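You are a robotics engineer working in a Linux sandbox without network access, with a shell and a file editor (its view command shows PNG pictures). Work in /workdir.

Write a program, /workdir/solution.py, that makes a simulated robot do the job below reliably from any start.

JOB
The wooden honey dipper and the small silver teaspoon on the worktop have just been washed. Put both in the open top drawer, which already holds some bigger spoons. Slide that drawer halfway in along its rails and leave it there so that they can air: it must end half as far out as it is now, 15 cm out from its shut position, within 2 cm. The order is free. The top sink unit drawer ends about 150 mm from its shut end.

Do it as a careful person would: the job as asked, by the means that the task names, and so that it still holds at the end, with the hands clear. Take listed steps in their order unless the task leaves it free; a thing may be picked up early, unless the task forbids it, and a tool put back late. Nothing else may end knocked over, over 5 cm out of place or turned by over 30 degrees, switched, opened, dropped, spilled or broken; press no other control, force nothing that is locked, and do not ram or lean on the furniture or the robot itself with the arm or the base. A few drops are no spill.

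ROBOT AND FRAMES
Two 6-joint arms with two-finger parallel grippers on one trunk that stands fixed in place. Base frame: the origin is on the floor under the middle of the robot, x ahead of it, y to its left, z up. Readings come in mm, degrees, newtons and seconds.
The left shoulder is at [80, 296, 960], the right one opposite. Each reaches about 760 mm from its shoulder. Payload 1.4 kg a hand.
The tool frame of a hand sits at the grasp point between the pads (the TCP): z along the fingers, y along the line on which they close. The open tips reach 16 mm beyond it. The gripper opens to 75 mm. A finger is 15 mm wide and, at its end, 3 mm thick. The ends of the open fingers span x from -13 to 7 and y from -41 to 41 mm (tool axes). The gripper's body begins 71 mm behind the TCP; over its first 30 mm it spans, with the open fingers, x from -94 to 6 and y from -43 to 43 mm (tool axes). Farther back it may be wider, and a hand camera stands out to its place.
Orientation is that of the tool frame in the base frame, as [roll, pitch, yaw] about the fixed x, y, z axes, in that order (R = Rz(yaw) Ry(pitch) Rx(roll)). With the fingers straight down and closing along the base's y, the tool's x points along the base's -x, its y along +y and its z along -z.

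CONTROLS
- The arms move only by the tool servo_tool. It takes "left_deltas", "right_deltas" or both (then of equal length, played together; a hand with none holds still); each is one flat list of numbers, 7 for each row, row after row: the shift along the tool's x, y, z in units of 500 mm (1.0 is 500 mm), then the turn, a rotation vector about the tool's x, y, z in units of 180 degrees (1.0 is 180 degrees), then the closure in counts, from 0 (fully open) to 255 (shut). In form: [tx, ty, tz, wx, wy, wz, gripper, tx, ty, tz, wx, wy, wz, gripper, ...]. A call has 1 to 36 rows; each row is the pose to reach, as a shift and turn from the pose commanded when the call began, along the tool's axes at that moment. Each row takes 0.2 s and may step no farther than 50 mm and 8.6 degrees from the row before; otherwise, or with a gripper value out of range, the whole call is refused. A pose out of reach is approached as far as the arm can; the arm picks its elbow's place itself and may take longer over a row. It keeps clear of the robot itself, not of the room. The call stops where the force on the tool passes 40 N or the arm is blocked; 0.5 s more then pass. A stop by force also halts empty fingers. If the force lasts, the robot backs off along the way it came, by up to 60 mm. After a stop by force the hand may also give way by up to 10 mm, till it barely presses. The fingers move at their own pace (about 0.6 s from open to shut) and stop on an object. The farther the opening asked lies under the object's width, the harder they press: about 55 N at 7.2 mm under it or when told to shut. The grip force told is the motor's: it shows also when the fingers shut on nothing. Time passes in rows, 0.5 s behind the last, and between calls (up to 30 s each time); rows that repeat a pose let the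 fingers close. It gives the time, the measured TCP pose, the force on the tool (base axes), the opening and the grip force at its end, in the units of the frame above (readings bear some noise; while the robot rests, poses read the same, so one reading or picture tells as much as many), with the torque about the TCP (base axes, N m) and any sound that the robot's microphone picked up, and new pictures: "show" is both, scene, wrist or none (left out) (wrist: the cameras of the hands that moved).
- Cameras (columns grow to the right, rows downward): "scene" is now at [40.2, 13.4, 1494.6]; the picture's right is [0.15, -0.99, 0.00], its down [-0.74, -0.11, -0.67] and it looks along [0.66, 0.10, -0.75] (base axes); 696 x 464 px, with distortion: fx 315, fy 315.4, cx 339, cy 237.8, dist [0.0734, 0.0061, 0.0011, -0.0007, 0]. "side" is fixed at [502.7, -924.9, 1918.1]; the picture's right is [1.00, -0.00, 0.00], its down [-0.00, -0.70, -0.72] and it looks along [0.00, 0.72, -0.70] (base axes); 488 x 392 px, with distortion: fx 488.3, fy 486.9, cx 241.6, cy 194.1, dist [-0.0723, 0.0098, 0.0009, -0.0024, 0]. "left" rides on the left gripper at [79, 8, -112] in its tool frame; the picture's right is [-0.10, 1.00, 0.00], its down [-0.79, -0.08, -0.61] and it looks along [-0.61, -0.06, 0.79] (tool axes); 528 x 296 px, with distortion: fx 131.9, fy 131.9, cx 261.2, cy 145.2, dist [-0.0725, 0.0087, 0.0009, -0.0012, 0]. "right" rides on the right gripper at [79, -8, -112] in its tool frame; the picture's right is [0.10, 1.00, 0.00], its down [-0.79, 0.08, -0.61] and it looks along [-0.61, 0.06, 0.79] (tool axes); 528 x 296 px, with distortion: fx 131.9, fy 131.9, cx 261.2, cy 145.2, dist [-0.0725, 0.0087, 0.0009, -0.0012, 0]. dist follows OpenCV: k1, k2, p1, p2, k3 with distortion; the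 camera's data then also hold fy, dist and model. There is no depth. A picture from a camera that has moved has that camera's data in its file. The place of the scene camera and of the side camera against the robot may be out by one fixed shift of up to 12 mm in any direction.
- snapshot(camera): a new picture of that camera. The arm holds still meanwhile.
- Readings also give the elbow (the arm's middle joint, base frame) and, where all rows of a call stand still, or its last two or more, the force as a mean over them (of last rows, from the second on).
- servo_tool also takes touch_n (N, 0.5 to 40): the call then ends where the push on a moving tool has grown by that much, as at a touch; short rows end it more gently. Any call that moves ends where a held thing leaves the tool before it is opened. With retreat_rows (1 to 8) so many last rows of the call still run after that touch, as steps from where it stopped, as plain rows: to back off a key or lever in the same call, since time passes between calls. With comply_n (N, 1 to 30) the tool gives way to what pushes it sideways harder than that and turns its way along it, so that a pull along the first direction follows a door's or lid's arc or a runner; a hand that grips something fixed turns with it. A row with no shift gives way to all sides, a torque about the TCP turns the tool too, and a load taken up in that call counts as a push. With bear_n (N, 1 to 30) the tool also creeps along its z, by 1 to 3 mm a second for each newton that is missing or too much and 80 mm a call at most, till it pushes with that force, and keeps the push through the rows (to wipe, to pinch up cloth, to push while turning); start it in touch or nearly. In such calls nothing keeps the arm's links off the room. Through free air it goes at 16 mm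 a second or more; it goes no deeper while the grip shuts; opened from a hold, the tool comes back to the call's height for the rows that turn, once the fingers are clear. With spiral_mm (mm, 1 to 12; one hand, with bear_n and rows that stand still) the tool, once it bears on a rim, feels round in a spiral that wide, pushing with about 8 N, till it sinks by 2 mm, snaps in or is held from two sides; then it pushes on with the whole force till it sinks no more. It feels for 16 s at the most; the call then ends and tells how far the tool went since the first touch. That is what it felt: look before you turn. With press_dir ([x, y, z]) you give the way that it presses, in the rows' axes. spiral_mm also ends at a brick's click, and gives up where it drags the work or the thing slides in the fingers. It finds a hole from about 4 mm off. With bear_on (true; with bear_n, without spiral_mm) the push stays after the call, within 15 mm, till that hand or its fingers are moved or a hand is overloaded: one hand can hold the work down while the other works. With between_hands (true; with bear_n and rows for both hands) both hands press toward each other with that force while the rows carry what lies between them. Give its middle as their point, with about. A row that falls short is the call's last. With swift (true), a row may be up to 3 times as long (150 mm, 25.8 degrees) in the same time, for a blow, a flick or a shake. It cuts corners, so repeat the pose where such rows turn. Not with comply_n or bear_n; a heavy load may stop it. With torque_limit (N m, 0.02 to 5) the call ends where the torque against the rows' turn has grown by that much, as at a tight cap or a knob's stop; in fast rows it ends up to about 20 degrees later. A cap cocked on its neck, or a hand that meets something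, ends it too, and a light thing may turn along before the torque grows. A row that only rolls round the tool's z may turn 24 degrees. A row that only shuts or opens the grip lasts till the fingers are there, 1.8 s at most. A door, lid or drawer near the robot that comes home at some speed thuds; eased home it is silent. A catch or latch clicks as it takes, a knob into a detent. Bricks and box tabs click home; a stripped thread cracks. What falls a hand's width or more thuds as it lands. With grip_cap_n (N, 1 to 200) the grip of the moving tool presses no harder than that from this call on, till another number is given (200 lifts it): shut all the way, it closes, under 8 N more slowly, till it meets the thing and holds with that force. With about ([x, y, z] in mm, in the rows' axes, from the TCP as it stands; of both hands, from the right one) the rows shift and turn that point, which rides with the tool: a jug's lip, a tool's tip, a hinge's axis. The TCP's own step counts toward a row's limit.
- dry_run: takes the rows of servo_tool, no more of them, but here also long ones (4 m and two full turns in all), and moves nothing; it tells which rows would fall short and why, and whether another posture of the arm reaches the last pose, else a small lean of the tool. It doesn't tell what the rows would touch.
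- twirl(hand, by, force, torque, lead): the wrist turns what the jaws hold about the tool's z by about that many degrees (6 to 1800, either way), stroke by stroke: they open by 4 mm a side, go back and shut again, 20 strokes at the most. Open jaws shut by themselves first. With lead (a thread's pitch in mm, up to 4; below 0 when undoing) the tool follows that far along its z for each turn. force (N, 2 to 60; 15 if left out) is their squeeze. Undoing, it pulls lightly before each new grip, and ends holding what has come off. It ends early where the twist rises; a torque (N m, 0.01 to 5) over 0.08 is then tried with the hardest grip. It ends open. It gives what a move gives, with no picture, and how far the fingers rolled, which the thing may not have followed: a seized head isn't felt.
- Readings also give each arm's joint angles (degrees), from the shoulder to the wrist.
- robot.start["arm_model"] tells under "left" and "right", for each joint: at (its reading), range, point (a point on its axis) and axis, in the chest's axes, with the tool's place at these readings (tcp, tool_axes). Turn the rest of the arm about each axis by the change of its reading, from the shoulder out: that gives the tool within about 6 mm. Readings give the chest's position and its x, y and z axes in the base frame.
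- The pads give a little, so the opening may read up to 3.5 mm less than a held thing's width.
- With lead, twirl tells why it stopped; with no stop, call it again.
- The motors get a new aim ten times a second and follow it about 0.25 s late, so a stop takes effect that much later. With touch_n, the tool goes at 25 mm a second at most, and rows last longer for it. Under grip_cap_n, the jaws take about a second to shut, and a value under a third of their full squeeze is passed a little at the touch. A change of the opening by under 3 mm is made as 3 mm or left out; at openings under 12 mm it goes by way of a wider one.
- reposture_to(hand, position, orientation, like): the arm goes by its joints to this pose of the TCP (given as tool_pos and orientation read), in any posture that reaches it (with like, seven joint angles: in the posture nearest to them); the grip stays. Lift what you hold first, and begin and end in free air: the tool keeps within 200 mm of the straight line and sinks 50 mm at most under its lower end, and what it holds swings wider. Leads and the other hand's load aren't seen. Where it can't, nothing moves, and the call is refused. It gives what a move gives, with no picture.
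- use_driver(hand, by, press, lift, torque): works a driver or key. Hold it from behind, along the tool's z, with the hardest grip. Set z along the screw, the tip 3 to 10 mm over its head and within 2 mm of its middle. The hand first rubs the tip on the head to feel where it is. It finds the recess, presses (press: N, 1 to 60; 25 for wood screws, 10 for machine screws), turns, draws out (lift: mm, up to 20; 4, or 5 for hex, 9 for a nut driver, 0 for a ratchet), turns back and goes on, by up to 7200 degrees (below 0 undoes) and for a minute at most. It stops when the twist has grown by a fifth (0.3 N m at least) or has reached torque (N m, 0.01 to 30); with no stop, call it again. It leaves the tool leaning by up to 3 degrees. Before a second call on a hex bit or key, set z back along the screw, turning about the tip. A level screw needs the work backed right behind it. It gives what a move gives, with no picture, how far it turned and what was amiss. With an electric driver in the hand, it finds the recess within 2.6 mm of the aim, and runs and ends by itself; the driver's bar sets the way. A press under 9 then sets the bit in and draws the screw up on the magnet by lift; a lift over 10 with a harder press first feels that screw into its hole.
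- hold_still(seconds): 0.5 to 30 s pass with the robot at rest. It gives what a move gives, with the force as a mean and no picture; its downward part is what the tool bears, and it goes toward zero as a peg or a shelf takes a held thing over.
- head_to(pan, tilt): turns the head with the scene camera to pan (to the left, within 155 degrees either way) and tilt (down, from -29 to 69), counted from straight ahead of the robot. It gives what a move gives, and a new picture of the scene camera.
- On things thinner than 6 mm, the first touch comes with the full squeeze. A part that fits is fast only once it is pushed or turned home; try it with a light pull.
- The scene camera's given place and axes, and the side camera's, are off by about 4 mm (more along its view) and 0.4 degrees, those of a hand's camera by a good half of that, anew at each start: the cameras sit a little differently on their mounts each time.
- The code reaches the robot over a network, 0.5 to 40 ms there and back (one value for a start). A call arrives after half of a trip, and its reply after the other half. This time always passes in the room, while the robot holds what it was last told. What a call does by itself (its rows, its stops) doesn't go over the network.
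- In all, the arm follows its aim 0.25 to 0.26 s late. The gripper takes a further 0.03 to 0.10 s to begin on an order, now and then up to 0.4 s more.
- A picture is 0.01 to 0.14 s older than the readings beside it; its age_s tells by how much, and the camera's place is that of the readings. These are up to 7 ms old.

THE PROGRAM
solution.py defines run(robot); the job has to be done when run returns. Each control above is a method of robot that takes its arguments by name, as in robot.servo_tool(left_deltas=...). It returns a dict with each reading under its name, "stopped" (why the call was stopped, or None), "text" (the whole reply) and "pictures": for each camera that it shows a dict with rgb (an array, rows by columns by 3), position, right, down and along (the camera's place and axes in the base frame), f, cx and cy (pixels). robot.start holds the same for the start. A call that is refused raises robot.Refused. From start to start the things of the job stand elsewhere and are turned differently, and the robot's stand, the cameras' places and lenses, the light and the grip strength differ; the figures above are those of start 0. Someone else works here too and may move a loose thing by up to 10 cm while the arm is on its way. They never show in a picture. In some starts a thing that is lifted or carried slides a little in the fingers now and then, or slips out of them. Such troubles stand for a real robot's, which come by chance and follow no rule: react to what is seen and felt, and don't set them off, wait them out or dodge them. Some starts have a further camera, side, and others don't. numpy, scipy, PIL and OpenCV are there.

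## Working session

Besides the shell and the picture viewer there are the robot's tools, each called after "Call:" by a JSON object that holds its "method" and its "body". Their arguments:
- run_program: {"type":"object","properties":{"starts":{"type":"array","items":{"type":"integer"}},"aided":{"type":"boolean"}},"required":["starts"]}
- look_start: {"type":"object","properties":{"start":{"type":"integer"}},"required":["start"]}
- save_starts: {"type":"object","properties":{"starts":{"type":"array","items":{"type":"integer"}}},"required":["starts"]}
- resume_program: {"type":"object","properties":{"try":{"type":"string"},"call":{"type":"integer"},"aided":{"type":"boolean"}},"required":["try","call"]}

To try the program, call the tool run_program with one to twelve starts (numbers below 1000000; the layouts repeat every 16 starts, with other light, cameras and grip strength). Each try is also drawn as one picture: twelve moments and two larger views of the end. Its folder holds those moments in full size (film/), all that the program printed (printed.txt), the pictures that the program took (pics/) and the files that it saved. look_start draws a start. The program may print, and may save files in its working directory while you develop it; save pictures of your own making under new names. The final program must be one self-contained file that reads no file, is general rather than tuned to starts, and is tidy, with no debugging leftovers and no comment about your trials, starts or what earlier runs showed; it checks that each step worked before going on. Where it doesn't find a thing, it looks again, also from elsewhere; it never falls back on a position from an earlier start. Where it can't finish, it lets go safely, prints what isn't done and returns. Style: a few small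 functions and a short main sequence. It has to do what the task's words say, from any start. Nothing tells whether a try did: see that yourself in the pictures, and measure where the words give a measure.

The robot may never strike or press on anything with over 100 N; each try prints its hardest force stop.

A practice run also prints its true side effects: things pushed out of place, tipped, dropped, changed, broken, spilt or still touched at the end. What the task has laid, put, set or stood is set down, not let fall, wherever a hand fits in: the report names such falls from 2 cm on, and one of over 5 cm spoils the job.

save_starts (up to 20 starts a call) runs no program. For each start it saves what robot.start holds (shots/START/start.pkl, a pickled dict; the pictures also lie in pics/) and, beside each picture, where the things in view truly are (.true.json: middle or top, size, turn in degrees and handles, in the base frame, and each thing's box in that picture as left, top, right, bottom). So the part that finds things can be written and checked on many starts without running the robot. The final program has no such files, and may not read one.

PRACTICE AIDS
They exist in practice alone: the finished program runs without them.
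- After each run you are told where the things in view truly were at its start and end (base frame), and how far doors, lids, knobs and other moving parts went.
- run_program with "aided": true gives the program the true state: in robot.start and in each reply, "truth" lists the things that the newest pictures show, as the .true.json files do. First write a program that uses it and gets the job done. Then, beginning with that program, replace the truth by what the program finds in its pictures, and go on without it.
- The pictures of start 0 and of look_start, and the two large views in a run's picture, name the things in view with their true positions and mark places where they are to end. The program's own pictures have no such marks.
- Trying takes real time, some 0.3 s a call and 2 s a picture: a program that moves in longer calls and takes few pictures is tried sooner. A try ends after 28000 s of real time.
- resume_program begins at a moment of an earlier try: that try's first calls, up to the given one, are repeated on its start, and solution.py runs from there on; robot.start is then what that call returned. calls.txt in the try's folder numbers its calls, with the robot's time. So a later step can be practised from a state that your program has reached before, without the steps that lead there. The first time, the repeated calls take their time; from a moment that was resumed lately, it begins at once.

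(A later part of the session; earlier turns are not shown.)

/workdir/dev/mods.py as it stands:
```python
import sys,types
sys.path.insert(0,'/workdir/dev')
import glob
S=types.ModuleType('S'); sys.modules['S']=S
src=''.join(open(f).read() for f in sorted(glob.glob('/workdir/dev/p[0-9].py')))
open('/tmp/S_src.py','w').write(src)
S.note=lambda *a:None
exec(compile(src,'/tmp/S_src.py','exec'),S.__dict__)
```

```bash
cd /workdir && cat dev/p2.py
```

```text
# ---------------------------------------------------------------- the two things, and finding them

class Kind:
    """A slim thing with a head. `profile` lists (place along it, half width, height of its middle line) as it lies;
    `grips` lists (place along it, cost); `wooden` things are told by their colour, others by their glints."""

    def __init__(self, name, wooden, neck, profile, grips):
        self.name, self.wooden, self.neck, self.profile, self.grips = name, wooden, neck, np.array(profile, float), grips

    def half_width(self, s):
        return np.interp(s, *self.profile.T[[0, 1]])

    def height(self, s):
        return np.interp(s, *self.profile.T[[0, 2]])


DIPPER = Kind('honey dipper', True, 30, [(-70, 4, 4), (28, 4, 10.5), (40, 10, 11.3), (52, 12, 12), (63, 9, 12.7), (70, 4, 13)],
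              [(10, 0), (-5, 1), (-25, 6), (-45, 14), (52, 14)])
TEASPOON = Kind('teaspoon', False, 25, [(-70, 4, 2), (-52, 4, 2), (-20, 3, 7), (15, 2, 12.5), (24, 4, 12), (33, 12, 10),
                                        (46, 14.5, 9), (60, 11, 10), (70, 3, 12)],
                [(-5, 0), (-20, 3), (-40, 14), (46, 30)])


class Thing:
    """A kind of thing lying with its middle over `spot` (on the surface that bears it), its head towards `heading`."""

    def __init__(self, kind, spot, heading):
        self.kind, self.spot, self.heading = kind, np.array(spot, float), heading

    def at(self, s):
        return self.spot + np.multiply.outer(s, level(self.heading)) + np.multiply.outer(self.kind.height(s), UP)

    def balls(self):
        """Spheres (x, y, z, radius) along the thing."""
        s = np.array([-66., -50, -35, -20, -5, 10, 25, 40, 52, 62])
        return np.column_stack([self.at(s), np.minimum(self.kind.half_width(s), self.kind.height(s))])

    def gap(self, other):
        """How far the ends of another sighting lie from this one's."""
        return np.linalg.norm(self.balls()[[0, -1], :2] - other.balls()[[0, -1], :2], axis=1).max()


WORKTOP = (-580., EDGE + 1, TOP), (90., 640.)
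DRAWER = (-INNER + 2, FACE_INNER + 2, FLOOR), (INNER - 2, 400.)
SINK = (-1100, 372, 800), (-463, BACK, TOP + 5)


class Patch:
    """What a view shows of a level area, seen from straight above: maps of wood, of bold marks and of thin marks.
    The cells in `known` are left out."""
    CELL, LIFT = 2., 7.

    def __init__(self, view, area, known=np.False_):
        (u0, v0, self.z), (u1, v1) = area
        self.eye, self.corner = view.place, np.array([u0, v0])
        u, v = np.meshgrid(np.arange(u0, u1, self.CELL), np.arange(v0, v1, self.CELL))
        points = np.dstack([u, v, np.full_like(u, self.z + self.LIFT)])
        steep = self.eye[2] - self.z > 0.4 * np.hypot(u - self.eye[0], v - self.eye[1])
        self.seen = view.sees(points) & view.sees(points - self.LIFT * UP) & steep & (box_gaps(points, 7, [SINK]) > 0)
        flat = sample(cv2.GaussianBlur(log_colours(view.picture), (0, 0), 0.5), view.project(points))
        flat = flat[tuple(distance_transform_edt(~self.seen, return_distances=False, return_indices=True))]
        light = flat.mean(2)
        fine = relief(light, 9)
        noise = np.median(np.abs(fine[self.seen])) if self.seen.any() else 0
        bold = cv2.morphologyEx(squash(relief(light, 35), 0.2), cv2.MORPH_CLOSE, cv2.getStructuringElement(cv2.MORPH_ELLIPSE, (5, 5)))
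        self.seen &= ~known
        self.wood = squash(np.maximum(cv2.GaussianBlur(relief(flat[..., 0] - flat[..., 2], 35), (0, 0), 0.6), 0), 0.15) * self.seen
        self.bold, self.thin = bold * self.seen, squash(fine, 0.02 + 3.75 * noise) * self.seen

    def signals(self, kind):
        """The maps in which the kind's head and its handle stand out."""
        return (self.wood, self.wood) if kind.wooden else (self.bold * (1 - self.wood), self.thin * (1 - self.wood))

    def cells(self, points):
        """Where points that stand off the surface show in the patch."""
        scale = (self.eye[2] - self.z - self.LIFT) / (self.eye[2] - points[..., 2:])
        return (self.eye[:2] + (points[..., :2] - self.eye[:2]) * scale - self.corner) / self.CELL


def relief(image, size):
    """How far each cell departs from the median of those round it."""
    coded = (image - np.median(image)) * 100 + 150
    return (coded - cv2.medianBlur(np.clip(coded + 0.5, 0, 255).astype(np.uint8), size)) / 100


def squash(x, half):
    return (x ** 2 / (x ** 2 + half ** 2)).astype(np.float32)


def stencil(kind):
    """Points (along, across, height) of the head, the ring round it, the handle, its sides and the ground farther off."""
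    def rows(s, shares, beyond=0):
        return [np.column_stack([s, k * (kind.half_width(s) + beyond), kind.height(s)]) for k in shares]
    head, handle = np.linspace(kind.neck + 5, 66, 7), np.linspace(-67, kind.neck - 8, 16)
    ring = [(s, t, 10) for s, t in ((78, 0), (77, 8), (77, -8), (kind.neck - 4, 11), (kind.neck - 4, -11))]
    behind = [(s, t, 2) for s in (-78, -86) for t in (-3, 0, 3)]
    return [np.concatenate(part) for part in (rows(head, (-.8, -.4, 0, .4, .8)), rows(head, (-1, 1), 8) + [ring],
                                              rows(handle, (-.5, 0, .5)), rows(handle, (-1, 1), 8) + [behind],
                                              rows(np.linspace(-90, 90, 19), (-1.5, -1, 1, 1.5), 18))]


def likeness(patch, kind, poses):
    """How clearly both the head and the handle stand out at each pose (u, v, heading)."""
    along = level(poses[:, 2])[:, None]
    origin = np.column_stack([poses[:, :2], np.full(len(poses), patch.z)])[:, None]
    means, (bold, thin) = [], patch.signals(kind)
    for part, signal, unseen in zip(stencil(kind), (bold, bold, thin, thin, thin), (0.25, 0.3, 0.15, 0.2, 0.1)):
        points = origin + part[:, :1] * along + part[:, 1:2] * np.cross(UP, along) + part[:, 2:] * UP
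        means.append(sample(np.where(patch.seen, signal, np.float32(unseen)), patch.cells(points), unseen).mean(1))
    head, handle = means[0] - means[1], means[2] - means[3]
    return np.minimum(head, handle) + 0.5 * np.maximum(head, handle) - means[4]


def matches(patch, kind, count=16):
    """The places in the patch that look like the kind, as (likeness, Thing), the likest first."""
    signal, found = patch.signals(kind)[0], []
    blobs = cv2.GaussianBlur(signal, (0, 0), 3.5) - cv2.GaussianBlur(signal, (0, 0), 10)
    rows, columns = np.nonzero((blobs == cv2.dilate(blobs, np.ones((9, 9)))) & (blobs > 0.03))
    for k in np.argsort(-blobs[rows, columns])[:count]:
        head = np.r_[patch.corner + patch.CELL * np.array([columns[k], rows[k]]), 0.]
        for shifts, turns in (((-5, 0, 5), np.arange(0, 360, 4)), (np.arange(-6, 7, 2),) * 2, (np.arange(-1.5, 2, .75),) * 2):
            heads = head + np.column_stack(grid(shifts, shifts, turns))
            poses = heads - 48 * level(heads[:, 2])
            score = likeness(patch, kind, poses)
            head, (u, v, heading) = heads[score.argmax()], poses[score.argmax()]
        found.append((score.max(), Thing(kind, (u, v, patch.z), heading)))
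    return sorted(found, key=lambda match: -match[0])


def spot(patch, kind, near=None):
    """The thing of that kind in the patch, or None. A fainter match will do near the place where it is expected."""
    found = matches(patch, kind)
    note('  spot', kind.name, patch.z, [(round(float(score), 2), thing.spot[:2], thing.heading) for score, thing in found[:2]])
    return next((thing for score, thing in found if score > 0.6 or score > 0.35 and near and near.gap(thing) < 40), None)


def spread(low, high, z):
    """Points spread over a level rectangle."""
    return np.column_stack(grid(np.linspace(low[0], high[0], 5), np.linspace(low[1], high[1], 4), [z]))


class Floor:
    """How much bare floor the drawer has round each place, from several patches of it."""

    def __init__(self, patches):
        seen = sum(patch.seen for patch in patches)
        marks = sum(np.maximum(cv2.GaussianBlur(patch.thin, (0, 0), 1), patch.wood) * patch.seen for patch in patches)
        self.corner, taken = patches[0].corner, (marks > 0.4 * seen) | (seen == 0)
        self.distance = Patch.CELL * distance_transform_edt(~taken).astype(np.float32)

    def room(self, points):
        return sample(self.distance, (points[..., :2] - self.corner) / Patch.CELL)

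    def news(self, view):
        """The patch of the floor in a later view, without what lay there before."""
        return Patch(view, DRAWER, self.distance < 5)

    def add(self, thing):
        rows, columns = np.indices(self.distance.shape)
        cells = np.dstack([self.corner + Patch.CELL * np.dstack([columns, rows]), np.full(rows.shape, FLOOR + 8)])
        self.distance = np.clip(ball_gaps(cells, 2, thing.balls()), 0, self.distance).astype(np.float32)


# ---------------------------------------------------------------- keeping clear

CROWDED = np.array([[(-200, 447, TOP), (400, BACK, 1040)], [(90, 300, TOP), (400, 447, 1010)],
                    [(-1500, 715, TOP), (400, BACK, 1400)], [(-860, 590, 1060), (-620, 715, 1300)]], float)
TIPS, FINGERS, BODY = slice(0, 4), slice(0, 8), slice(8, None)


def furniture(slid):
    cabinets, handle = [(-1500, 335, 0), (RIGHT_END, BACK, UNDERSIDE)], [(-102, slid - 7, 798), (102, slid + FACE, 812)]
    runner = [(-OUTER - 14, slid + FACE_INNER, 750), (-OUTER, BACK, 800)]
    boxes = np.concatenate([solids(slid), [SINK, handle, runner, cabinets, cabinets]])
    boxes[-1, 1, 0], boxes[-2, 1, 2] = -OUTER, FLOOR
    return boxes


def hand_balls(width, side):
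    """Spheres (x, y, z, radius) that cover the hand, in the tool's axes: tips, fingers, body, motor and camera."""
    finger = [(5, 1.5, 14, 2), (-11, 1.5, 14, 2), (-4, 7, -15, 8), (-14, 12, -38, 13), (-15, 15, -60, 15), (-48, 15, -62, 15), (-80, 15, -64, 15)]
    balls = [(x, s * (width / 2 + y), z, r) for x, y, z, r in finger for s in (-1, 1)]
    balls += [(x, y, -86, 15) for x in (-79, -44, -9) for y in (-34, 34)]
    return np.array(balls + [(-44, 0, -120, 32), (-44, 0, -155, 32), (84, 8 * side, -119, 19), (45, 4 * side, -122, 9)], float)


def placed(balls, p, axes):
    """The centres of spheres given in the tool's axes, for a batch of tool poses."""
    return p[..., None, :] + balls[:, :3] @ np.swapaxes(axes, -1, -2)


def box_gaps(centres, radii, boxes):
    gaps = np.inf
    for low, high in boxes:
        beyond = np.maximum(low - centres, centres - high)
        gaps = np.minimum(gaps, np.linalg.norm(np.maximum(beyond, 0), axis=-1) + np.minimum(beyond.max(-1), 0))
    return np.nan_to_num(gaps - radii, nan=-99)


def ball_gaps(centres, radii, balls):
    if not len(balls):
        return np.full(centres.shape[:-1], 999.)
    return (np.linalg.norm(centres[..., None, :] - balls[:, :3], axis=-1) - balls[:, 3]).min(-1) - radii


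def robot_balls(belief, q, balls):
    """Centres and radii of the spheres of the hand (with what it holds), the wrist and the forearm at the joints q."""
    _, elbow, wrist, root = np.moveaxis(belief.chain(q), -2, 0)
    links = np.stack([root, wrist, (wrist + elbow) / 2, elbow], -2)
    return np.concatenate([placed(balls, *belief.pose(q)), links], -2), np.r_[balls[:, 3], 42, 45, 48, 55]


def free_gaps(belief, q, balls):
    """The least gaps, at the joints q, to the furniture and to where the rack, mug, bottles and tap may stand."""
    centres, radii = robot_balls(belief, q, balls)
    return box_gaps(centres, radii, furniture(belief.x[Belief.SLID])).min(-1), box_gaps(centres, radii, CROWDED).min(-1)


def plan_route(belief, start, goal, balls, load=None):
    """Joint waypoints to the goal that keep clear of the room, and keep a load (a point in the tool's axes) low over
    the worktop or the drawer, where it comes to no harm if it slips."""
    rng, spread = np.random.default_rng(0), np.array([10., 12, 16, 16, 16, 16])
    best = np.linspace(start, goal, 4)[1:3]
    ends = min(free_gaps(belief, np.array([start, goal]), balls)[0].min(), 25)
    for scale in (1, 1, .5, .5, .25):
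        vias = np.clip(best + scale * spread * rng.normal(size=(120, 2, 6)) * rng.random((120, 1, 1)), JOINT_LOW, JOINT_HIGH)
        vias[0] = best
        knots = np.concatenate([np.broadcast_to(start, (120, 1, 6)), vias, np.broadcast_to(goal, (120, 1, 6))], 1)
        q = np.linspace(knots[:, :-1], knots[:, 1:], 7, axis=2).reshape(120, -1, 6)
        gap, crowd = free_gaps(belief, q, balls)
        cost = (np.diff(knots, axis=1) ** 2 @ (1, 1, 1, .5, .5, .25)).sum(1) ** 0.5
        cost += (np.maximum(35 - gap, 0) ** 2).mean(1) / 5 + (np.maximum(20 - crowd, 0) ** 2).mean(1) / 10 + 20 * np.maximum(ends - gap.min(1), 0)
        if load is not None:
            u, v, z = np.moveaxis(placed(load[None], *belief.pose(q))[..., 0, :], -1, 0)
            over_worktop = np.hypot(np.maximum(EDGE + 35 - v, 0), np.maximum(-430 - u, 0))
            over_drawer = np.hypot(np.maximum(np.abs(u) - INNER + 55, 0), np.maximum(FACE_INNER + 50 - v, 0))
            cost += 2 * np.minimum(over_worktop, over_drawer).mean(1) + 0.5 * np.maximum(z - TOP - 55, 0).mean(1)
        i = cost.argmin()
        best = vias[i]
        if load is None and i == 0 and gap[0].min() >= ends and crowd[0].min() > 10:
            break
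    if gap[i].min() < min(ends - 3, 12):
        raise Trouble('there is no clear way for the arm')
    return [*best, goal]


def plan_look(belief, camera, targets, start, avoid=()):
    """Joints at which the hand's camera (a hand_view) sees the targets well, unlike the joints in `avoid`."""
    rng, count = np.random.default_rng(len(avoid)), 20000
    p = targets.mean(0) * (1, 1, 0) + rng.uniform((-260, -260, TOP + 50), (260, 260, TOP + 190), (count, 3))
    axes = tool_axes(rng.uniform(-180, 180, count), rng.uniform(-35, 40, count), rng.uniform(-35, 35, count))
    q = belief.joints(p, axes)
    fits = (joint_margin(q) > 2) & (q[:, 1] > -20)
    q, p, axes = q[fits], p[fits], axes[fits]
    gap, crowd = free_gaps(belief, q, hand_balls(75, belief.side))
    fits = (gap > 45) & (crowd > 25) & (np.abs(q[:, 0]) < 100)
    if not fits.any():
        raise Trouble('the hand finds no place to look from')
    q, p, axes = q[fits], p[fits], axes[fits]
    eye = (p + axes @ camera.place)[:, None]
    local = (targets - p[:, None]) @ axes
    seen = camera.shows(local) & in_sight(eye, targets, belief.x[Belief.SLID])
    central = dot(local - camera.place, camera.axes[:, 2]) / np.linalg.norm(targets - eye, axis=-1)
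    sharpness = (eye - targets)[..., 2] * 220 ** 2 / np.linalg.norm(targets - eye, axis=-1) ** 3
    score = (seen * np.minimum(central / 0.7, 1) * np.clip(sharpness, 0, 1) ** 0.35).mean(1) - 0.0003 * np.abs(q - start).sum(1)
    for other in avoid:
        score -= 0.3 * np.exp(-((q - other) ** 2 @ (1, .5, .5, .5, 1, .5)) / 45 ** 2)
    return q[score.argmax()]


def plan_park(belief, eye, start):
    """Joints of the folded arm at which it hides least of the worktop and the drawer from the head's camera."""
    swing, lean = grid(np.arange(-140., 61, 10), (-10., 10, 30))
    q = np.column_stack([swing, lean, 100 - 1.2 * lean - 15, np.full((len(lean), 3), (80, 90, 0))])
    balls = hand_balls(75, belief.side)
    centres, radii = robot_balls(belief, q, balls)
    centres, radii = np.concatenate([centres, belief.chain(q)[:, :2].mean(1, keepdims=True)], 1), np.r_[radii, 50]
    u, v = grid(np.linspace(-480, 200, 12), np.linspace(40, 600, 10))
    rays = np.column_stack([u, v, np.where(v > EDGE, TOP, FLOOR)])[(v > EDGE) | (u > -INNER)] - eye
    rays /= np.linalg.norm(rays, axis=1, keepdims=True)
    hidden = (np.linalg.norm(np.cross((centres - eye)[:, :, None], rays), axis=-1) < radii[:, None] + 25).any(1).mean(1)
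    gap, crowd = free_gaps(belief, q, balls)
    return q[np.argmin(1000 * hidden + 0.1 * np.abs(q - start).sum(1) + 1000 * (np.minimum(gap, crowd) < 40))]


class Trouble(Exception):
    """A step can't be done."""


class Mishap(Trouble):
    """A step went wrong, but is worth another try."""
```

```bash
cd /workdir && cat dev/p3.py
```

```text
# ---------------------------------------------------------------- choosing where to grip and where to lay down

PINCH = np.array([-2., 0., 8.])
GRIP_OPENING, RELEASE_OPENING, HOVER, LOOK = 36., 22., 45., 60.
GRIP_FORCE, ROOM = 25., (16., 36.)
FOLDED = np.array([-60., -10, 100, 80, 90, 0])


def lowest(balls, axes):
    """How far the spheres, given in the tool's axes, reach below the TCP."""
    return (balls[:, 3] - placed(balls, np.zeros(3), axes)[..., 2]).max(-1)


def raised(belief, p, height):
    """The TCP lifted by that height and drawn back a little towards the shoulder, where the arm has more reach."""
    return p + height * (UP + 0.25 * level(bearing(belief.foot() - p)))


def strain(belief, p, axes):
    """A cost for bringing the tool down to these poses; infinite where the arm can't."""
    margin = np.minimum(joint_margin(belief.joints(p, axes)), joint_margin(belief.joints(raised(belief, p, LOOK), axes)))
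    return np.where(margin > 0, np.maximum(7 - margin, 0) ** 2 / 8, np.inf)


def tightness(gaps, least, ample):
    return np.where(gaps > least, 10 * (np.maximum(ample - gaps, 0) / (ample - least)) ** 2, np.inf)


class Grip:
    """The hand on a thing: at the place s along it, with the head ahead of the fingers (way 1) or behind them (-1).
    The hand's heading differs from the thing's by `skew`, which the fingers take out as they close."""

    def __init__(self, kind, s, way, skew, pitch, roll):
        self.kind, self.s, self.way, self.skew, self.pitch, self.roll = kind, s, way, skew, pitch, roll

    def pose(self, thing):
        """The tool's pose in which its shut tips are just down on the surface under the thing."""
        axes = tool_axes(thing.heading + 90 * (1 - self.way) + self.skew, self.pitch, self.roll)
        p = thing.at(self.s) - axes @ PINCH
        p[..., 2] = thing.spot[2] + lowest(hand_balls(4, 1)[TIPS], axes)
        return p, axes

    def load(self):
        """The held thing's spheres in the tool's axes."""
        thing = Thing(self.kind, (0, 0, 0), 0.)
        p, axes = Grip(self.kind, self.s, self.way, 0., self.pitch, 0.).pose(thing)
        return np.column_stack([(thing.balls()[:, :3] - p) @ axes, thing.balls()[:, 3]])


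def grips(belief, thing, others, floor):
    """The grips that the arm can take on the thing, as (cost, Grip), the best first; `others` are spheres to avoid."""
    k, way, skew, pitch, roll = grid(range(len(thing.kind.grips)), (-1, 1), np.arange(-30., 31, 10), np.arange(-30., 46, 5), np.arange(-20., 21, 5))
    s, cost = np.array(thing.kind.grips, float)[k].T
    p, axes = Grip(thing.kind, s, way, skew, pitch, roll).pose(thing)
    cost = cost + strain(belief, p, axes) + (skew / 10) ** 2 + (pitch / 25) ** 2 + (roll / 6) ** 2
    fits = np.nonzero(np.isfinite(cost))[0]
    centres, radii = robot_balls(belief, belief.joints(p[fits], axes[fits]), hand_balls(GRIP_OPENING, belief.side))
    tips = centres[:, TIPS]
    catches = (thing.spot[2] == TOP) & (tips[..., 1] < EDGE + 6) & (tips[..., 2] < tips[..., 2].min(1, keepdims=True) + 2)
    cost[fits] += cramp(belief, centres, radii, floor) + tightness(ball_gaps(centres, radii, others).min(-1), -6, 10) + 6 * catches.any(1)
    return [(cost[i], Grip(thing.kind, s[i], way[i], skew[i], pitch[i], roll[i])) for i in np.argsort(cost) if np.isfinite(cost[i])]


def cramp(belief, centres, radii, floor):
    """A cost for how near the arm's spheres come to the room while the tips are down on the worktop or in the drawer."""
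    boxes = furniture(0.)
    cost = tightness(box_gaps(centres[:, FINGERS], radii[FINGERS], boxes[1:4]).min(-1), 6, 30)
    cost += tightness(box_gaps(centres[:, BODY], radii[BODY], boxes).min(-1), 4, 25)
    cost += np.maximum(10 - box_gaps(centres, radii, CROWDED).min(-1), 0) / 3
    low = centres[..., 2] - radii < FLOOR + 24
    return cost + np.where(low, np.maximum(12 + radii - floor.room(centres), 0), 0).max(-1) / 2


def berths(belief, floor):
    """Places (u, v, heading, cost) in the drawer's open part, not too far from the arm, where a thing has room."""
    u, v, heading = grid(np.arange(-228., 229, 12), np.arange(90., 271, 20), np.arange(0., 360, 15))
    line = np.column_stack([u, v, u * 0])[:, None] + np.linspace(-62, 62, 9)[:, None] * level(heading)[:, None]
    room = np.minimum(floor.room(line), np.minimum(line[..., 1] - FACE_INNER, EDGE - line[..., 1]) - 4).min(1)
    cost = tightness(room, *ROOM) + 2 * (1 - np.abs(np.sin(np.radians(heading))))
    return np.column_stack([u, v, heading, cost])[np.isfinite(cost) & (np.linalg.norm(line[:, 4] - belief.foot(), axis=1) < 740)]


def layings(belief, grip, places, floor):
    """The likelier ways to lay the gripped thing on the places: the index of each one's place, its cost and tool pose."""
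    k, tilt, roll = grid(range(len(places)), (-8., 0., 8.), np.arange(-45., 46, 7.5))
    u, v, heading, cost = places[k].T
    axes, load = tool_axes(heading + 90 * (1 - grip.way), grip.pitch + tilt, roll), grip.load()
    p = np.column_stack([u, v, FLOOR + lowest(np.r_[load, hand_balls(6, 1)[TIPS]], axes)])
    p[:, :2] -= (axes @ load[[0, -1], :3].mean(0))[:, :2]
    cost = cost + strain(belief, p, axes) + (tilt / 6) ** 2 + (roll / 18) ** 2
    fits = np.argsort(cost)[:np.clip(np.isfinite(cost).sum(), 1, 2500)]
    centres, radii = robot_balls(belief, belief.joints(p[fits], axes[fits]), hand_balls(RELEASE_OPENING, belief.side))
    return k[fits], np.nan_to_num(cost[fits] + cramp(belief, centres, radii, floor), nan=np.inf, posinf=np.inf), p[fits], axes[fits]


def plan_move(belief, thing, others, places, floor):
    """The grip that serves best both to take the thing and to lay it (or None), and what it costs to get it to each place."""
    best, totals, tried = None, np.full(len(places), np.inf), set()
    for cost, grip in grips(belief, thing, others, floor):
        if cost > totals.min() or len(tried) == 16:
            break
        if (grip.s, grip.way, grip.pitch) not in tried:
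            tried.add((grip.s, grip.way, grip.pitch))
            k, more = layings(belief, grip, places, floor)[:2]
            best = grip if cost + more.min() < totals.min() else best
            np.minimum.at(totals, k, cost + more)
    return best, totals


def leaving_room(places, totals):
    """The places, made dearer by what taking them would cost the next thing, whose costs for them are `totals`."""
    wanted = np.argsort(totals)[:200]
    lines = places[:, None, :2] + np.linspace(-60, 60, 7)[:, None] * level(places[:, 2])[:, None, :2]
    gaps = np.array([np.linalg.norm(lines[:, :, None] - line, axis=-1).min((1, 2)) for line in lines[wanted]])
    later = (totals[wanted, None] + tightness(gaps - 10, *ROOM)).min(0)
    return places + np.outer(np.minimum(later, 60), (0, 0, 0, 1))


def plan_push(belief):
    """The tool's pose in which its shut tips touch the drawer's front as found, and can follow it all the way."""
    u, heading, pitch, roll = grid(np.arange(-260., 261, 20), np.arange(30., 151, 10), np.arange(30., 81, 10), (-15., 0., 15.))
    axes, balls = tool_axes(heading, pitch, roll), hand_balls(0, belief.side)
    tips = placed(balls[TIPS], np.zeros(3), axes)
    p = np.column_stack([u, np.full_like(u, FACE - 2), np.full_like(u, 835)]) - tips[np.arange(len(u)), tips[..., 1].argmax(1)]
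    margin = np.min([joint_margin(belief.joints(p + (0, v, 0), axes)) for v in (-50, 70, 190)], 0)
    gap = box_gaps(placed(balls[BODY], p, axes), balls[BODY, 3], furniture(0.)).min(-1)
    cost = tightness(margin, 2, 15) + tightness(gap, 10, 35) + 15 * (1 - axes[:, 1, 2]) + (u / 150) ** 2 + (roll / 15) ** 2 + 99 * (np.abs(u) < 135)
    if not np.isfinite(cost.min()):
        raise Trouble('the drawer is out of reach')
    return p[cost.argmin()], axes[cost.argmin()]
```

```bash
cd /workdir && cat dev/p4.py; cat dev/dbg.py dev/mk.sh dev/nt.sh dev/tr.py
```

```text
# ---------------------------------------------------------------- moving an arm

class Arm:
    """One arm, moved by the joint readings that it is to reach."""

    def __init__(self, robot, name):
        self.robot, self.name, self.side = robot, name, 1 if name == 'left' else -1
        self.now = Reading(robot.start, name)
        self.aim, self.closure = (self.now.p, self.now.axes), 0.

    def play(self, poses, **options):
        """Run through poses in the base frame in one call."""
        p0, axes0 = self.aim
        rows = [(*((p - p0) @ axes0 / 500), *(axes0.T @ turn_between(axes0, axes) / 180), self.closure) for p, axes in poses]
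        reply = self.robot.servo_tool(**{self.name + '_deltas': np.ravel(rows).tolist()}, **options)
        self.now = Reading(reply, self.name)
        self.aim = (self.now.p, self.now.axes) if reply['stopped'] or 'out of reach' in reply['text'] else poses[-1]
        if 'out of reach' in reply['text']: note('  SHORT', [l for l in reply['text'].split('\n') if 'out of reach' in l], self.now.q)
        if reply['stopped']:
            raise Mishap(f"the {self.name} arm was stopped ({reply['stopped']})")

    def aimed(self):
        """The joint angles of the commanded pose."""
        q = inverse(*self.aim, self.side)
        return self.now.q if np.isnan(q).any() else q

    def follow(self, waypoints, step=40., **options):
        """Go through joint waypoints in rows of at most `step` mm."""
        knots = np.array([self.aimed(), *np.clip(waypoints, JOINT_LOW - 3.5, JOINT_HIGH + 3.5)])
        if np.isnan(knots).any():
            raise Mishap(f'a pose is out of the reach of the {self.name} arm')
        q = np.concatenate([np.linspace(a, b, 60) for a, b in zip(knots, knots[1:])])
        p, axes, _ = forward(q, self.side)
        turned = np.degrees(Rotation.from_matrix(axes[1:] @ np.swapaxes(axes[:-1], 1, 2)).magnitude())
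        way = np.r_[0, np.cumsum(np.maximum(np.linalg.norm(np.diff(p, axis=0), axis=1) / step, turned / min(7, step / 4)))]
        marks = np.r_[np.linspace(0, way[-1], int(way[-1]) + 2)[1:], way[-1]]
        poses = list(zip(*forward(np.column_stack([np.interp(marks, way, joint) for joint in q.T]), self.side)[:2]))
        for first in range(0, len(poses), 36):
            self.play(poses[first:first + 36], **options)

    def nudge(self, q, step):
        """Go the short way to the joint readings q, aiming off by as much as the soft joints now fall short."""
        self.follow([q + self.aimed() - self.now.q], step)

    def open_to(self, width):
        """Set the opening for the following moves."""
        self.closure = float(np.clip(255 * (1 - width / 75), 0, 255))

    def work_fingers(self, width):
        self.open_to(width)
        self.play([self.aim] * (4 if width else 7), grip_cap_n=GRIP_FORCE)

    def holds(self):
        return self.closure == 255 and 0.7 < self.now.width < 32

    def rise(self):
        """Lift the hand from where it starts to above the worktop's level."""
        low, high = (inverse(np.r_[self.now.p[:2], z], self.now.axes, self.side) for z in (TOP + 30, TOP + 105))
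        self.follow([low, np.minimum(high, JOINT_HIGH - 3)])


# ---------------------------------------------------------------- the job

class Job:
    """What is known of the room, and the steps of the work."""

    def __init__(self, robot):
        self.robot, self.arms = robot, [Arm(robot, 'left'), Arm(robot, 'right')]
        self.things, self.looked_from = {}, []

    def find_unit(self):
        """Find the sink unit, and give the picking to the arm that is nearer to the free part of its worktop."""
        picture = self.robot.start['pictures']['scene']
        for arm in self.arms:
            arm.rise()
        for pan in (None, 0., 45., -45., 90.):
            if pan is not None:
                picture = self.robot.head_to(pan=pan, tilt=48.)['pictures']['scene']
            beliefs = [Belief(guess) for guess in guess_unit(picture)]
            fits = [belief.learn(picture)[1].sum() for belief in beliefs]
            note('unit', np.round(fits))
            if max(fits) > 55:
                break
        else:
            raise Trouble('the sink unit is not to be seen')
        self.belief, self.eye = beliefs[np.argmax(fits)], camera_pose(picture)[0]
        self.arm, self.other = self.arms[::1 if self.belief.to_base(np.array([-280., 400, 0]))[0][1] > 0 else -1]
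        self.belief.side = self.arm.side
        self.camera = hand_view(self.robot.start['pictures'][self.arm.name], Reading(self.robot.start, self.arm.name))
        self.other.follow([FOLDED])

    def go(self, q, grip=None):
        """Take the working arm through free air to the joints q."""
        balls = hand_balls(75 if grip is None else 10, self.arm.side)
        if grip is None:
            self.arm.follow(plan_route(self.belief, self.arm.now.q, q, balls))
        else:
            self.arm.follow(plan_route(self.belief, self.arm.now.q, q, np.r_[balls, grip.load()], PINCH), 25.)

    def learn(self, picture, hand=None):
        """Take in the picture if the unit's edges fit it well. Gives its View and whether they did."""
        belief = self.belief.copy()
        fit = belief.learn(picture, hand)[1]
        note('learn', len(fit), round(fit.mean(), 2), belief.x[3:4], belief.x[10:16])
        if fit.mean() > 0.38:
            self.belief = belief
        return self.belief.view(picture, hand), fit.mean() > 0.38

    def head_look(self, target):
        way = self.belief.to_base(np.array(target, float))[0] - self.eye
        tilt = np.degrees(np.arctan2(-way[2], np.hypot(*way[:2])))
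        return self.learn(self.robot.head_to(pan=float(bearing(way)), tilt=float(min(tilt, 68)))['pictures']['scene'])

    def overview(self):
        """Move the working arm out of the way and look at the worktop and the drawer with the head."""
        self.go(plan_park(self.belief, self.belief.to_unit(self.eye)[0], self.arm.now.q))
        return self.head_look((-130, 280, 880))[0]

    def hand_look(self, targets=None):
        """A picture from the hand, from a new place that shows the targets, or else from where it is."""
        if targets is not None:
            self.looked_from.append(plan_look(self.belief, self.camera, targets, self.arm.now.q, self.looked_from))
            self.go(self.looked_from[-1])
        return self.learn(self.robot.snapshot(camera=self.arm.name)['pictures'][self.arm.name], self.arm.now)

    def survey(self):
        """Find the things, learn how the hand truly stands from the drawer's edges, and map the drawer's floor."""
        view = self.overview()
        self.things = {kind: spot(Patch(view, WORKTOP), kind) for kind in (DIPPER, TEASPOON)}
        patches = [Patch(view, DRAWER)]
        for _ in range(7):
            view, fitted = self.hand_look(spread((-250, 60), (100, 290), FLOOR + 40))
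            patches += [Patch(view, DRAWER)] * int(fitted)
            if len(patches) == 4:
                self.floor = Floor(patches)
                return
        raise Trouble("the hand's camera doesn't make out the drawer")

    def sight(self, view, kind, near=None):
        return spot(Patch(view, WORKTOP), kind, near) or spot(self.floor.news(view), kind, near)

    def search(self, kind):
        """Look for the kind on the worktop and in the drawer, with the head and then from several places with the hand."""
        worktop, drawer = spread((-480, 310), (-60, 560), TOP + 2), spread((-230, 70), (200, 290), FLOOR + 2)
        for targets in (None, drawer, worktop, drawer, worktop):
            thing = self.sight(self.overview() if targets is None else self.hand_look(targets)[0], kind)
            if thing:
                return thing
        raise Trouble(f'the {kind.name} is not to be seen')

    def waiting(self, kind):
        """The other things that still lie on the worktop."""
        return [thing for thing in self.things.values() if thing and thing.kind is not kind and thing.spot[2] == TOP]

    def choose_grip(self, thing):
        """The grip for the thing, and the places for it that leave room for the one after it."""
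        places, others = berths(self.belief, self.floor), self.waiting(thing.kind)
        for other in others:
            places = leaving_room(places, plan_move(self.belief, other, (), places, self.floor)[1])
        grip, totals = plan_move(self.belief, thing, np.reshape([other.balls() for other in others], (-1, 4)), places, self.floor)
        if grip is None:
            raise Trouble(f'the {thing.kind.name} is out of reach')
        note('grip', thing.kind.name, thing.spot, thing.heading, round(totals.min(), 1), {k: v for k, v in vars(grip).items() if k != 'kind'})
        return grip, places

    def hover(self, thing):
        """Bring the open hand over the thing and look at it afresh, until it lies where the grip was chosen for."""
        for _ in range(4):
            self.grip, self.places = self.choose_grip(thing)
            p, axes = self.grip.pose(thing)
            self.go(self.belief.joints(raised(self.belief, p, LOOK), axes))
            seen = self.sight(self.hand_look()[0], thing.kind, thing)
            if seen is None:
                break
            note('seen', seen.spot, seen.heading)
            if thing.gap(seen) < 15 and np.isfinite(strain(self.belief, *self.grip.pose(seen))):
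                return seen
            thing = seen
        raise Mishap(f'the {thing.kind.name} is no longer where it was seen')

    def lower(self, p, axes, press):
        """Bring the tool down to the pose and on, until the surface holds it back by `press` mm."""
        for height in (30, 15, 7, 2, -3, -8):
            self.arm.nudge(self.belief.joints(raised(self.belief, p, height), axes), 10.)
            miss = self.belief.pose(self.arm.now.q)[0] - p
            note('  lower', height, miss)
            if height < 10 and miss[2] - height > press:
                return

    def lift(self, back=0.):
        """Draw the tool back along its fingers, then raise it."""
        p, axes = self.belief.pose(self.arm.now.q)
        p = p - back * axes[:, 2]
        self.arm.follow([self.belief.joints(raised(self.belief, p, height), axes) for height in (0.2 * HOVER, HOVER)], 12.)

    def check_hold(self):
        note('width', self.arm.now.width)
        if not self.arm.holds():
            raise Mishap(f'the {self.grip.kind.name} is not in the hand')

    def pick(self, thing):
        thing = self.hover(thing)
        self.arm.open_to(GRIP_OPENING)
        self.lower(*self.grip.pose(thing), 3.5 + 0.25 * abs(self.grip.roll))
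        self.arm.work_fingers(0)
        self.check_hold()
        self.lift()
        self.check_hold()

    def lay(self):
        """Carry the gripped thing into the drawer and set it down there. Gives it as it should now lie."""
        k, cost, p, axes = layings(self.belief, self.grip, self.places, self.floor)
        i = cost.argmin()
        u, v, heading, _ = self.places[k[i]]
        note('lay', round(cost[i], 1), (u, v, heading), self.belief.joints(p[i], axes[i]))
        self.go(self.belief.joints(raised(self.belief, p[i], HOVER), axes[i]), self.grip)
        self.check_hold()
        self.lower(p[i], axes[i], 3.)
        self.arm.work_fingers(self.arm.now.width + 16)
        self.lift(20.)
        self.arm.work_fingers(75)
        return Thing(self.grip.kind, (u, v, FLOOR), heading)

    def recover(self):
        """After a mishap, get the hand clear of what is under it, and open it if it is empty."""
        if not self.arm.holds() and self.arm.closure == 255:
            self.arm.work_fingers(RELEASE_OPENING)
        p = self.belief.pose(self.arm.now.q)[0]
        if p[2] < (TOP if p[1] > EDGE - 20 else FLOOR) + HOVER:
            self.lift()
        if not self.arm.holds():
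            self.arm.work_fingers(75)

    def stow(self, kind):
        """Put the kind into the drawer, and see that it lies there."""
        for _ in range(10):
            try:
                if not self.arm.holds():
                    thing = self.things[kind] = self.things[kind] or self.search(kind)
                    if thing.spot[2] == FLOOR:
                        self.floor.add(thing)
                        return
                    self.things[kind] = None
                    self.pick(thing)
                laid = self.lay()
                self.things[kind] = spot(self.floor.news(self.hand_look()[0]), kind, laid)
            except Mishap as mishap:
                note('MISHAP', mishap)
                self.recover()
        raise Trouble(f"the {kind.name} can't be brought into the drawer")

    def measure_drawer(self, expected):
        """How far the drawer has been pushed in, from a head picture."""
        self.belief.expect_slid(expected)
        if not self.head_look((0, 150, 850))[1]:
            raise Trouble("the drawer can't be made out")
        note('slid', expected, self.belief.x[Belief.SLID])
        return self.belief.x[Belief.SLID]

    def slide_drawer(self):
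        """Push the drawer's front with the free hand's shut tips, in ever shorter strokes, each measured by sight."""
        self.go(plan_park(self.belief, self.belief.to_unit(self.eye)[0], self.arm.now.q))
        arm, rough, wanted = self.other, Belief(self.belief.x[Belief.UNIT], self.other.side), FOUND_OUT - WANTED_OUT
        p, axes = plan_push(rough)
        note('push', p, axes[:, 2], rough.joints(p, axes))

        def stroke(start, end, step):
            arm.follow([rough.joints(p + (0, v, 0), axes) for v in np.linspace(start, end, 6)[1:]], step)
        arm.open_to(0)
        arm.follow(plan_route(rough, arm.now.q, rough.joints(p - (0, 50, 0), axes), hand_balls(75, arm.side)))
        aim, more, offset = -50., wanted + 10, 0.
        for _ in range(8):
            stroke(aim, aim + more, 8.)
            aim += more
            followed = rough.pose(arm.now.q)[0][1] - p[1]
            slid = self.measure_drawer(followed + offset)
            offset, more = slid - followed, 0.9 * (wanted - slid)
            if more < 3:
                break
        stroke(aim, aim - 90, 15.)
        rough.x[Belief.SLID] = slid
        arm.follow(plan_route(rough, arm.now.q, FOLDED, hand_balls(0, arm.side)))
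        return FOUND_OUT - self.measure_drawer(slid)


def run(robot):
    job = Job(robot)
    job.find_unit()
    job.survey()
    for kind in (DIPPER, TEASPOON):
        job.stow(kind)
    print('out', job.slide_drawer())


# ---------------------------------------------------------------- development only
import pickle, builtins, traceback, time
LOG = []
NOTES = []
def note(*a):
    NOTES.append(f'[{len(LOG)-1}] '+' '.join(str(x) for x in a).replace('np.float64','').replace('np.int64','').replace('array',''))
class Spy:
    def __init__(s, robot):
        s._r = robot; s.start = robot.start; s.Refused = robot.Refused; LOG.append(('start', {}, robot.start))
    def __getattr__(s, k):
        f = getattr(s._r, k)
        def g(**kw):
            r = f(**kw); LOG.append((k, kw, r))
            if r.get('stopped'): note('  STOP call', len(LOG) - 1, r['stopped'])
            return r
        return g
_run = run
def run(robot):
    np.set_printoptions(precision=1, suppress=True, linewidth=200)
    try:
        _run(Spy(robot))
    except Exception:
        note(traceback.format_exc()); print(traceback.format_exc()[-500:])
    finally:
        pickle.dump(LOG, open('log.pkl', 'wb')); open('notes.txt', 'w').write('\n'.join(NOTES) + '\n')
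cd /workdir; cat dev/p1.py dev/p2.py dev/p3.py dev/p4.py dev/dbg.py > solution.py; python3 -m pyflakes solution.py 2>/dev/null; python3 -c "import ast;ast.parse(open('solution.py').read())"
# compact notes
sed -e 's/stopped in row/row/; s/(the readings are from after the stop); the commanded pose is now the measured one//; s/the force on the tool passed its limit at/force/; s/[()]//g; s/  */ /g' /workdir/runs/$1/notes.txt | grep -E "^\[" | grep -vE "${2:-learn|unit|STOP}" | cut -c1-170
from lg import *
from mods import S
from cache import things_true
def replay(run):
    """belief after each call, by replaying the pictures"""
    L=log(run); st=L[0][2]
    pic=st['pictures']['scene']; bs=[S.Belief(g) for g in S.guess_unit(pic)]; b=max(bs,key=lambda b:b.learn(pic)[1].sum())
    last=st
    for i,(m,kw,r) in enumerate(L):
        if 'left_joint angles' in r: last=r
        if i:
            for k,p in (r.get('pictures') or {}).items():
                c=b.copy(); f=c.learn(p,S.Reading(last,'left') if k=='left' else None)[1]
                if f.mean()>.38: b=c
        yield i,m,kw,r,b
if __name__=='__main__':
    run,a,z=sys.argv[1],int(sys.argv[2]),int(sys.argv[3]); name=sys.argv[4] if len(sys.argv)>4 else 'left'
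    for i,m,kw,r,b in replay(run):
        if a<=i<=z and m=='servo_tool':
            h=S.Reading(r,name); p,ax=b.pose(h.q); balls=S.hand_balls(h.width,1); c,rad=S.robot_balls(b,h.q,balls)
            g=S.box_gaps(c,rad,S.furniture(0))
            print(i,f"t={r['t']:.1f} rows={len(kw.get(name+'_deltas',[]))//7}",'q',h.q,'p',p,'F',np.array(r[name+'_ft_force']),'T',r[name+'_ft_torque'],'w',h.width,f'tips {g[:4].min():.1f} body {g[8:].min():.1f}',r['stopped'] or '')
        if i>z: break
```

```bash
cd /workdir && sh dev/nt.sh 008_start2 | tail -32; echo; sh dev/nt.sh 008_start6 | tail -22; ls runs/008_start2/pics | tail -12
```

```text
[58] seen [-322.6 438.5 910. ] 20.75
[59] lower 30 [-6.5 -5.1 17.6]
[60] lower 15 [-1.6 -4. 16.7]
[61] lower 7 [-0.7 -0.3 17.6]
[62] width 0.0
[62] MISHAP the teaspoon is not in the hand
[67] spot teaspoon 910.0 [0.77, [-323.2, 446.9], 20.5, 0.38, [-138.4, 552.1], 256.0]
[67] grip teaspoon [-323.2 446.9 910. ] 20.5 17.1 {'s': -5.0, 'way': 1, 'skew': 0.0, 'pitch': 35.0, 'roll': 0.0}
[69] spot teaspoon 910.0 [0.92, [-326.6, 437.5], 20.75, 0.5, [-329.1, 436.8], 204.0]
[69] seen [-326.6 437.5 910. ] 20.75
[70] lower 30 [-4.2 -6.2 19.3]
[71] lower 15 [-2.2 -3.5 17.9]
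[72] lower 7 [-0.4 -1.6 10.9]
[73] width 5.2
[74] width 5.2
[74] lay 15.1 -84.0, 130.0, 300.0 [ 34.3 68.1 54.1 13.7 57.6 -66.5]
[75] width 5.0
[76] lower 30 [-10.3 -3. 25.2]
[77] lower 15 [-2.3 -0.6 16.3]
[78] lower 7 [-2.2 -0.6 7.3]
[79] MISHAP the left arm was stopped row 2 left hand: the held thing left the tool; the commanded pose is now the measured one
[84] spot teaspoon 910.0 [0.37, [-137.6, 551.3], 256.0, 0.15, [-117.7, 543.4], 54.0]
[84] spot teaspoon 767.0 [0.25, [149.8, 363.9], 185.25, 0.24, [145.3, 364.5], -3.25]
[86] spot teaspoon 910.0 [0.05, [-81.4, 546.1], 236.75, 0.02, [-110. , 513.4], -5.5]
[86] spot teaspoon 767.0 [0.18, [-70.8, 113.3], 289.25, 0.15, [ 93.4, 211.2], 95.25]
[88] spot teaspoon 910.0 [0.29, [-118. , 500.3], 191.5, 0.22, [-160.1, 495.8], 20.0]
[88] spot teaspoon 767.0 [0.3, [ 82.4, 185.8], 89.25, 0.23, [ 84.5, 183. ], 264.0]
[90] spot teaspoon 910.0 []
[90] spot teaspoon 767.0 [0.38, [-74.4, 126.4], 296.75, 0.37, [-75.7, 129.2], 297.25]
[92] spot teaspoon 910.0 [0.22, [-203.9, 497.3], 6.5, 0.18, [-491. , 301.8], 12.0]
[92] spot teaspoon 767.0 [-0.1, [ 6.6, 52.7], 4.5, -0.13, [19.4, 29.7], 146.75]
[92] Traceback most recent call last:

[49] lower -8 [-0.6 0. 1.5]
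[50] width 5.8
[51] width 5.6
[51] lay 16.7 -168.0, 170.0, 270.0 [ 40.6 71.6 37.9 55.7 95.9 -94. ]
[52] width 5.6
[53] lower 30 [-5.9 -1.5 33.1]
[54] lower 15 [-4.1 -0.2 13. ]
[55] lower 7 [-2.6 0.6 5.7]
[56] lower 2 [1.2 0.7 2.4]
[57] lower -3 [ 1.7 -0.5 1.9]
[61] spot teaspoon 767.0 [0.28, [-153.2, 159. ], 78.0, 0.23, [-166.3, 173.9], 266.75]
[63] spot teaspoon 910.0 [0.38, [-95.9, 506.1], 187.25, 0.19, [-84.2, 507.9], 2.75]
[63] spot teaspoon 767.0 [0.23, [-163. , 144.4], 266.75, 0.15, [-159.9, 188. ], 275.25]
[65] spot teaspoon 910.0 [0.1, [-444.3, 428.3], 262.0, 0.09, [-444.2, 395.7], 80.5]
[65] spot teaspoon 767.0 [0.34, [145.2, 69.9], 5.25, 0.34, [64.6, 66.7], 2.75]
[67] spot teaspoon 910.0 [0.18, [-198.6, 484.2], 24.75, 0.06, [-333.4, 298. ], 172.5]
[67] spot teaspoon 767.0 [0.12, [-90.9, 170. ], 302.0, 0.12, [-76.1, 151.3], 122.0]
[69] spot teaspoon 910.0 []
[69] spot teaspoon 767.0 [0.19, [-162.8, 163.7], 266.75, 0.14, [-164.3, 175.8], 265.25]
[71] spot teaspoon 910.0 []
[71] spot teaspoon 767.0 [0.14, [ 85.5, 285. ], 96.0, 0.13, [ 86.3, 303.7], 264.0]
[71] Traceback most recent call last:
087_left.json
087_left.png
105_scene.json
105_scene.png
107_left.json
107_left.png
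110_left.json
110_left.png
112_left.json
112_left.png
115_left.json
115_left.png
```

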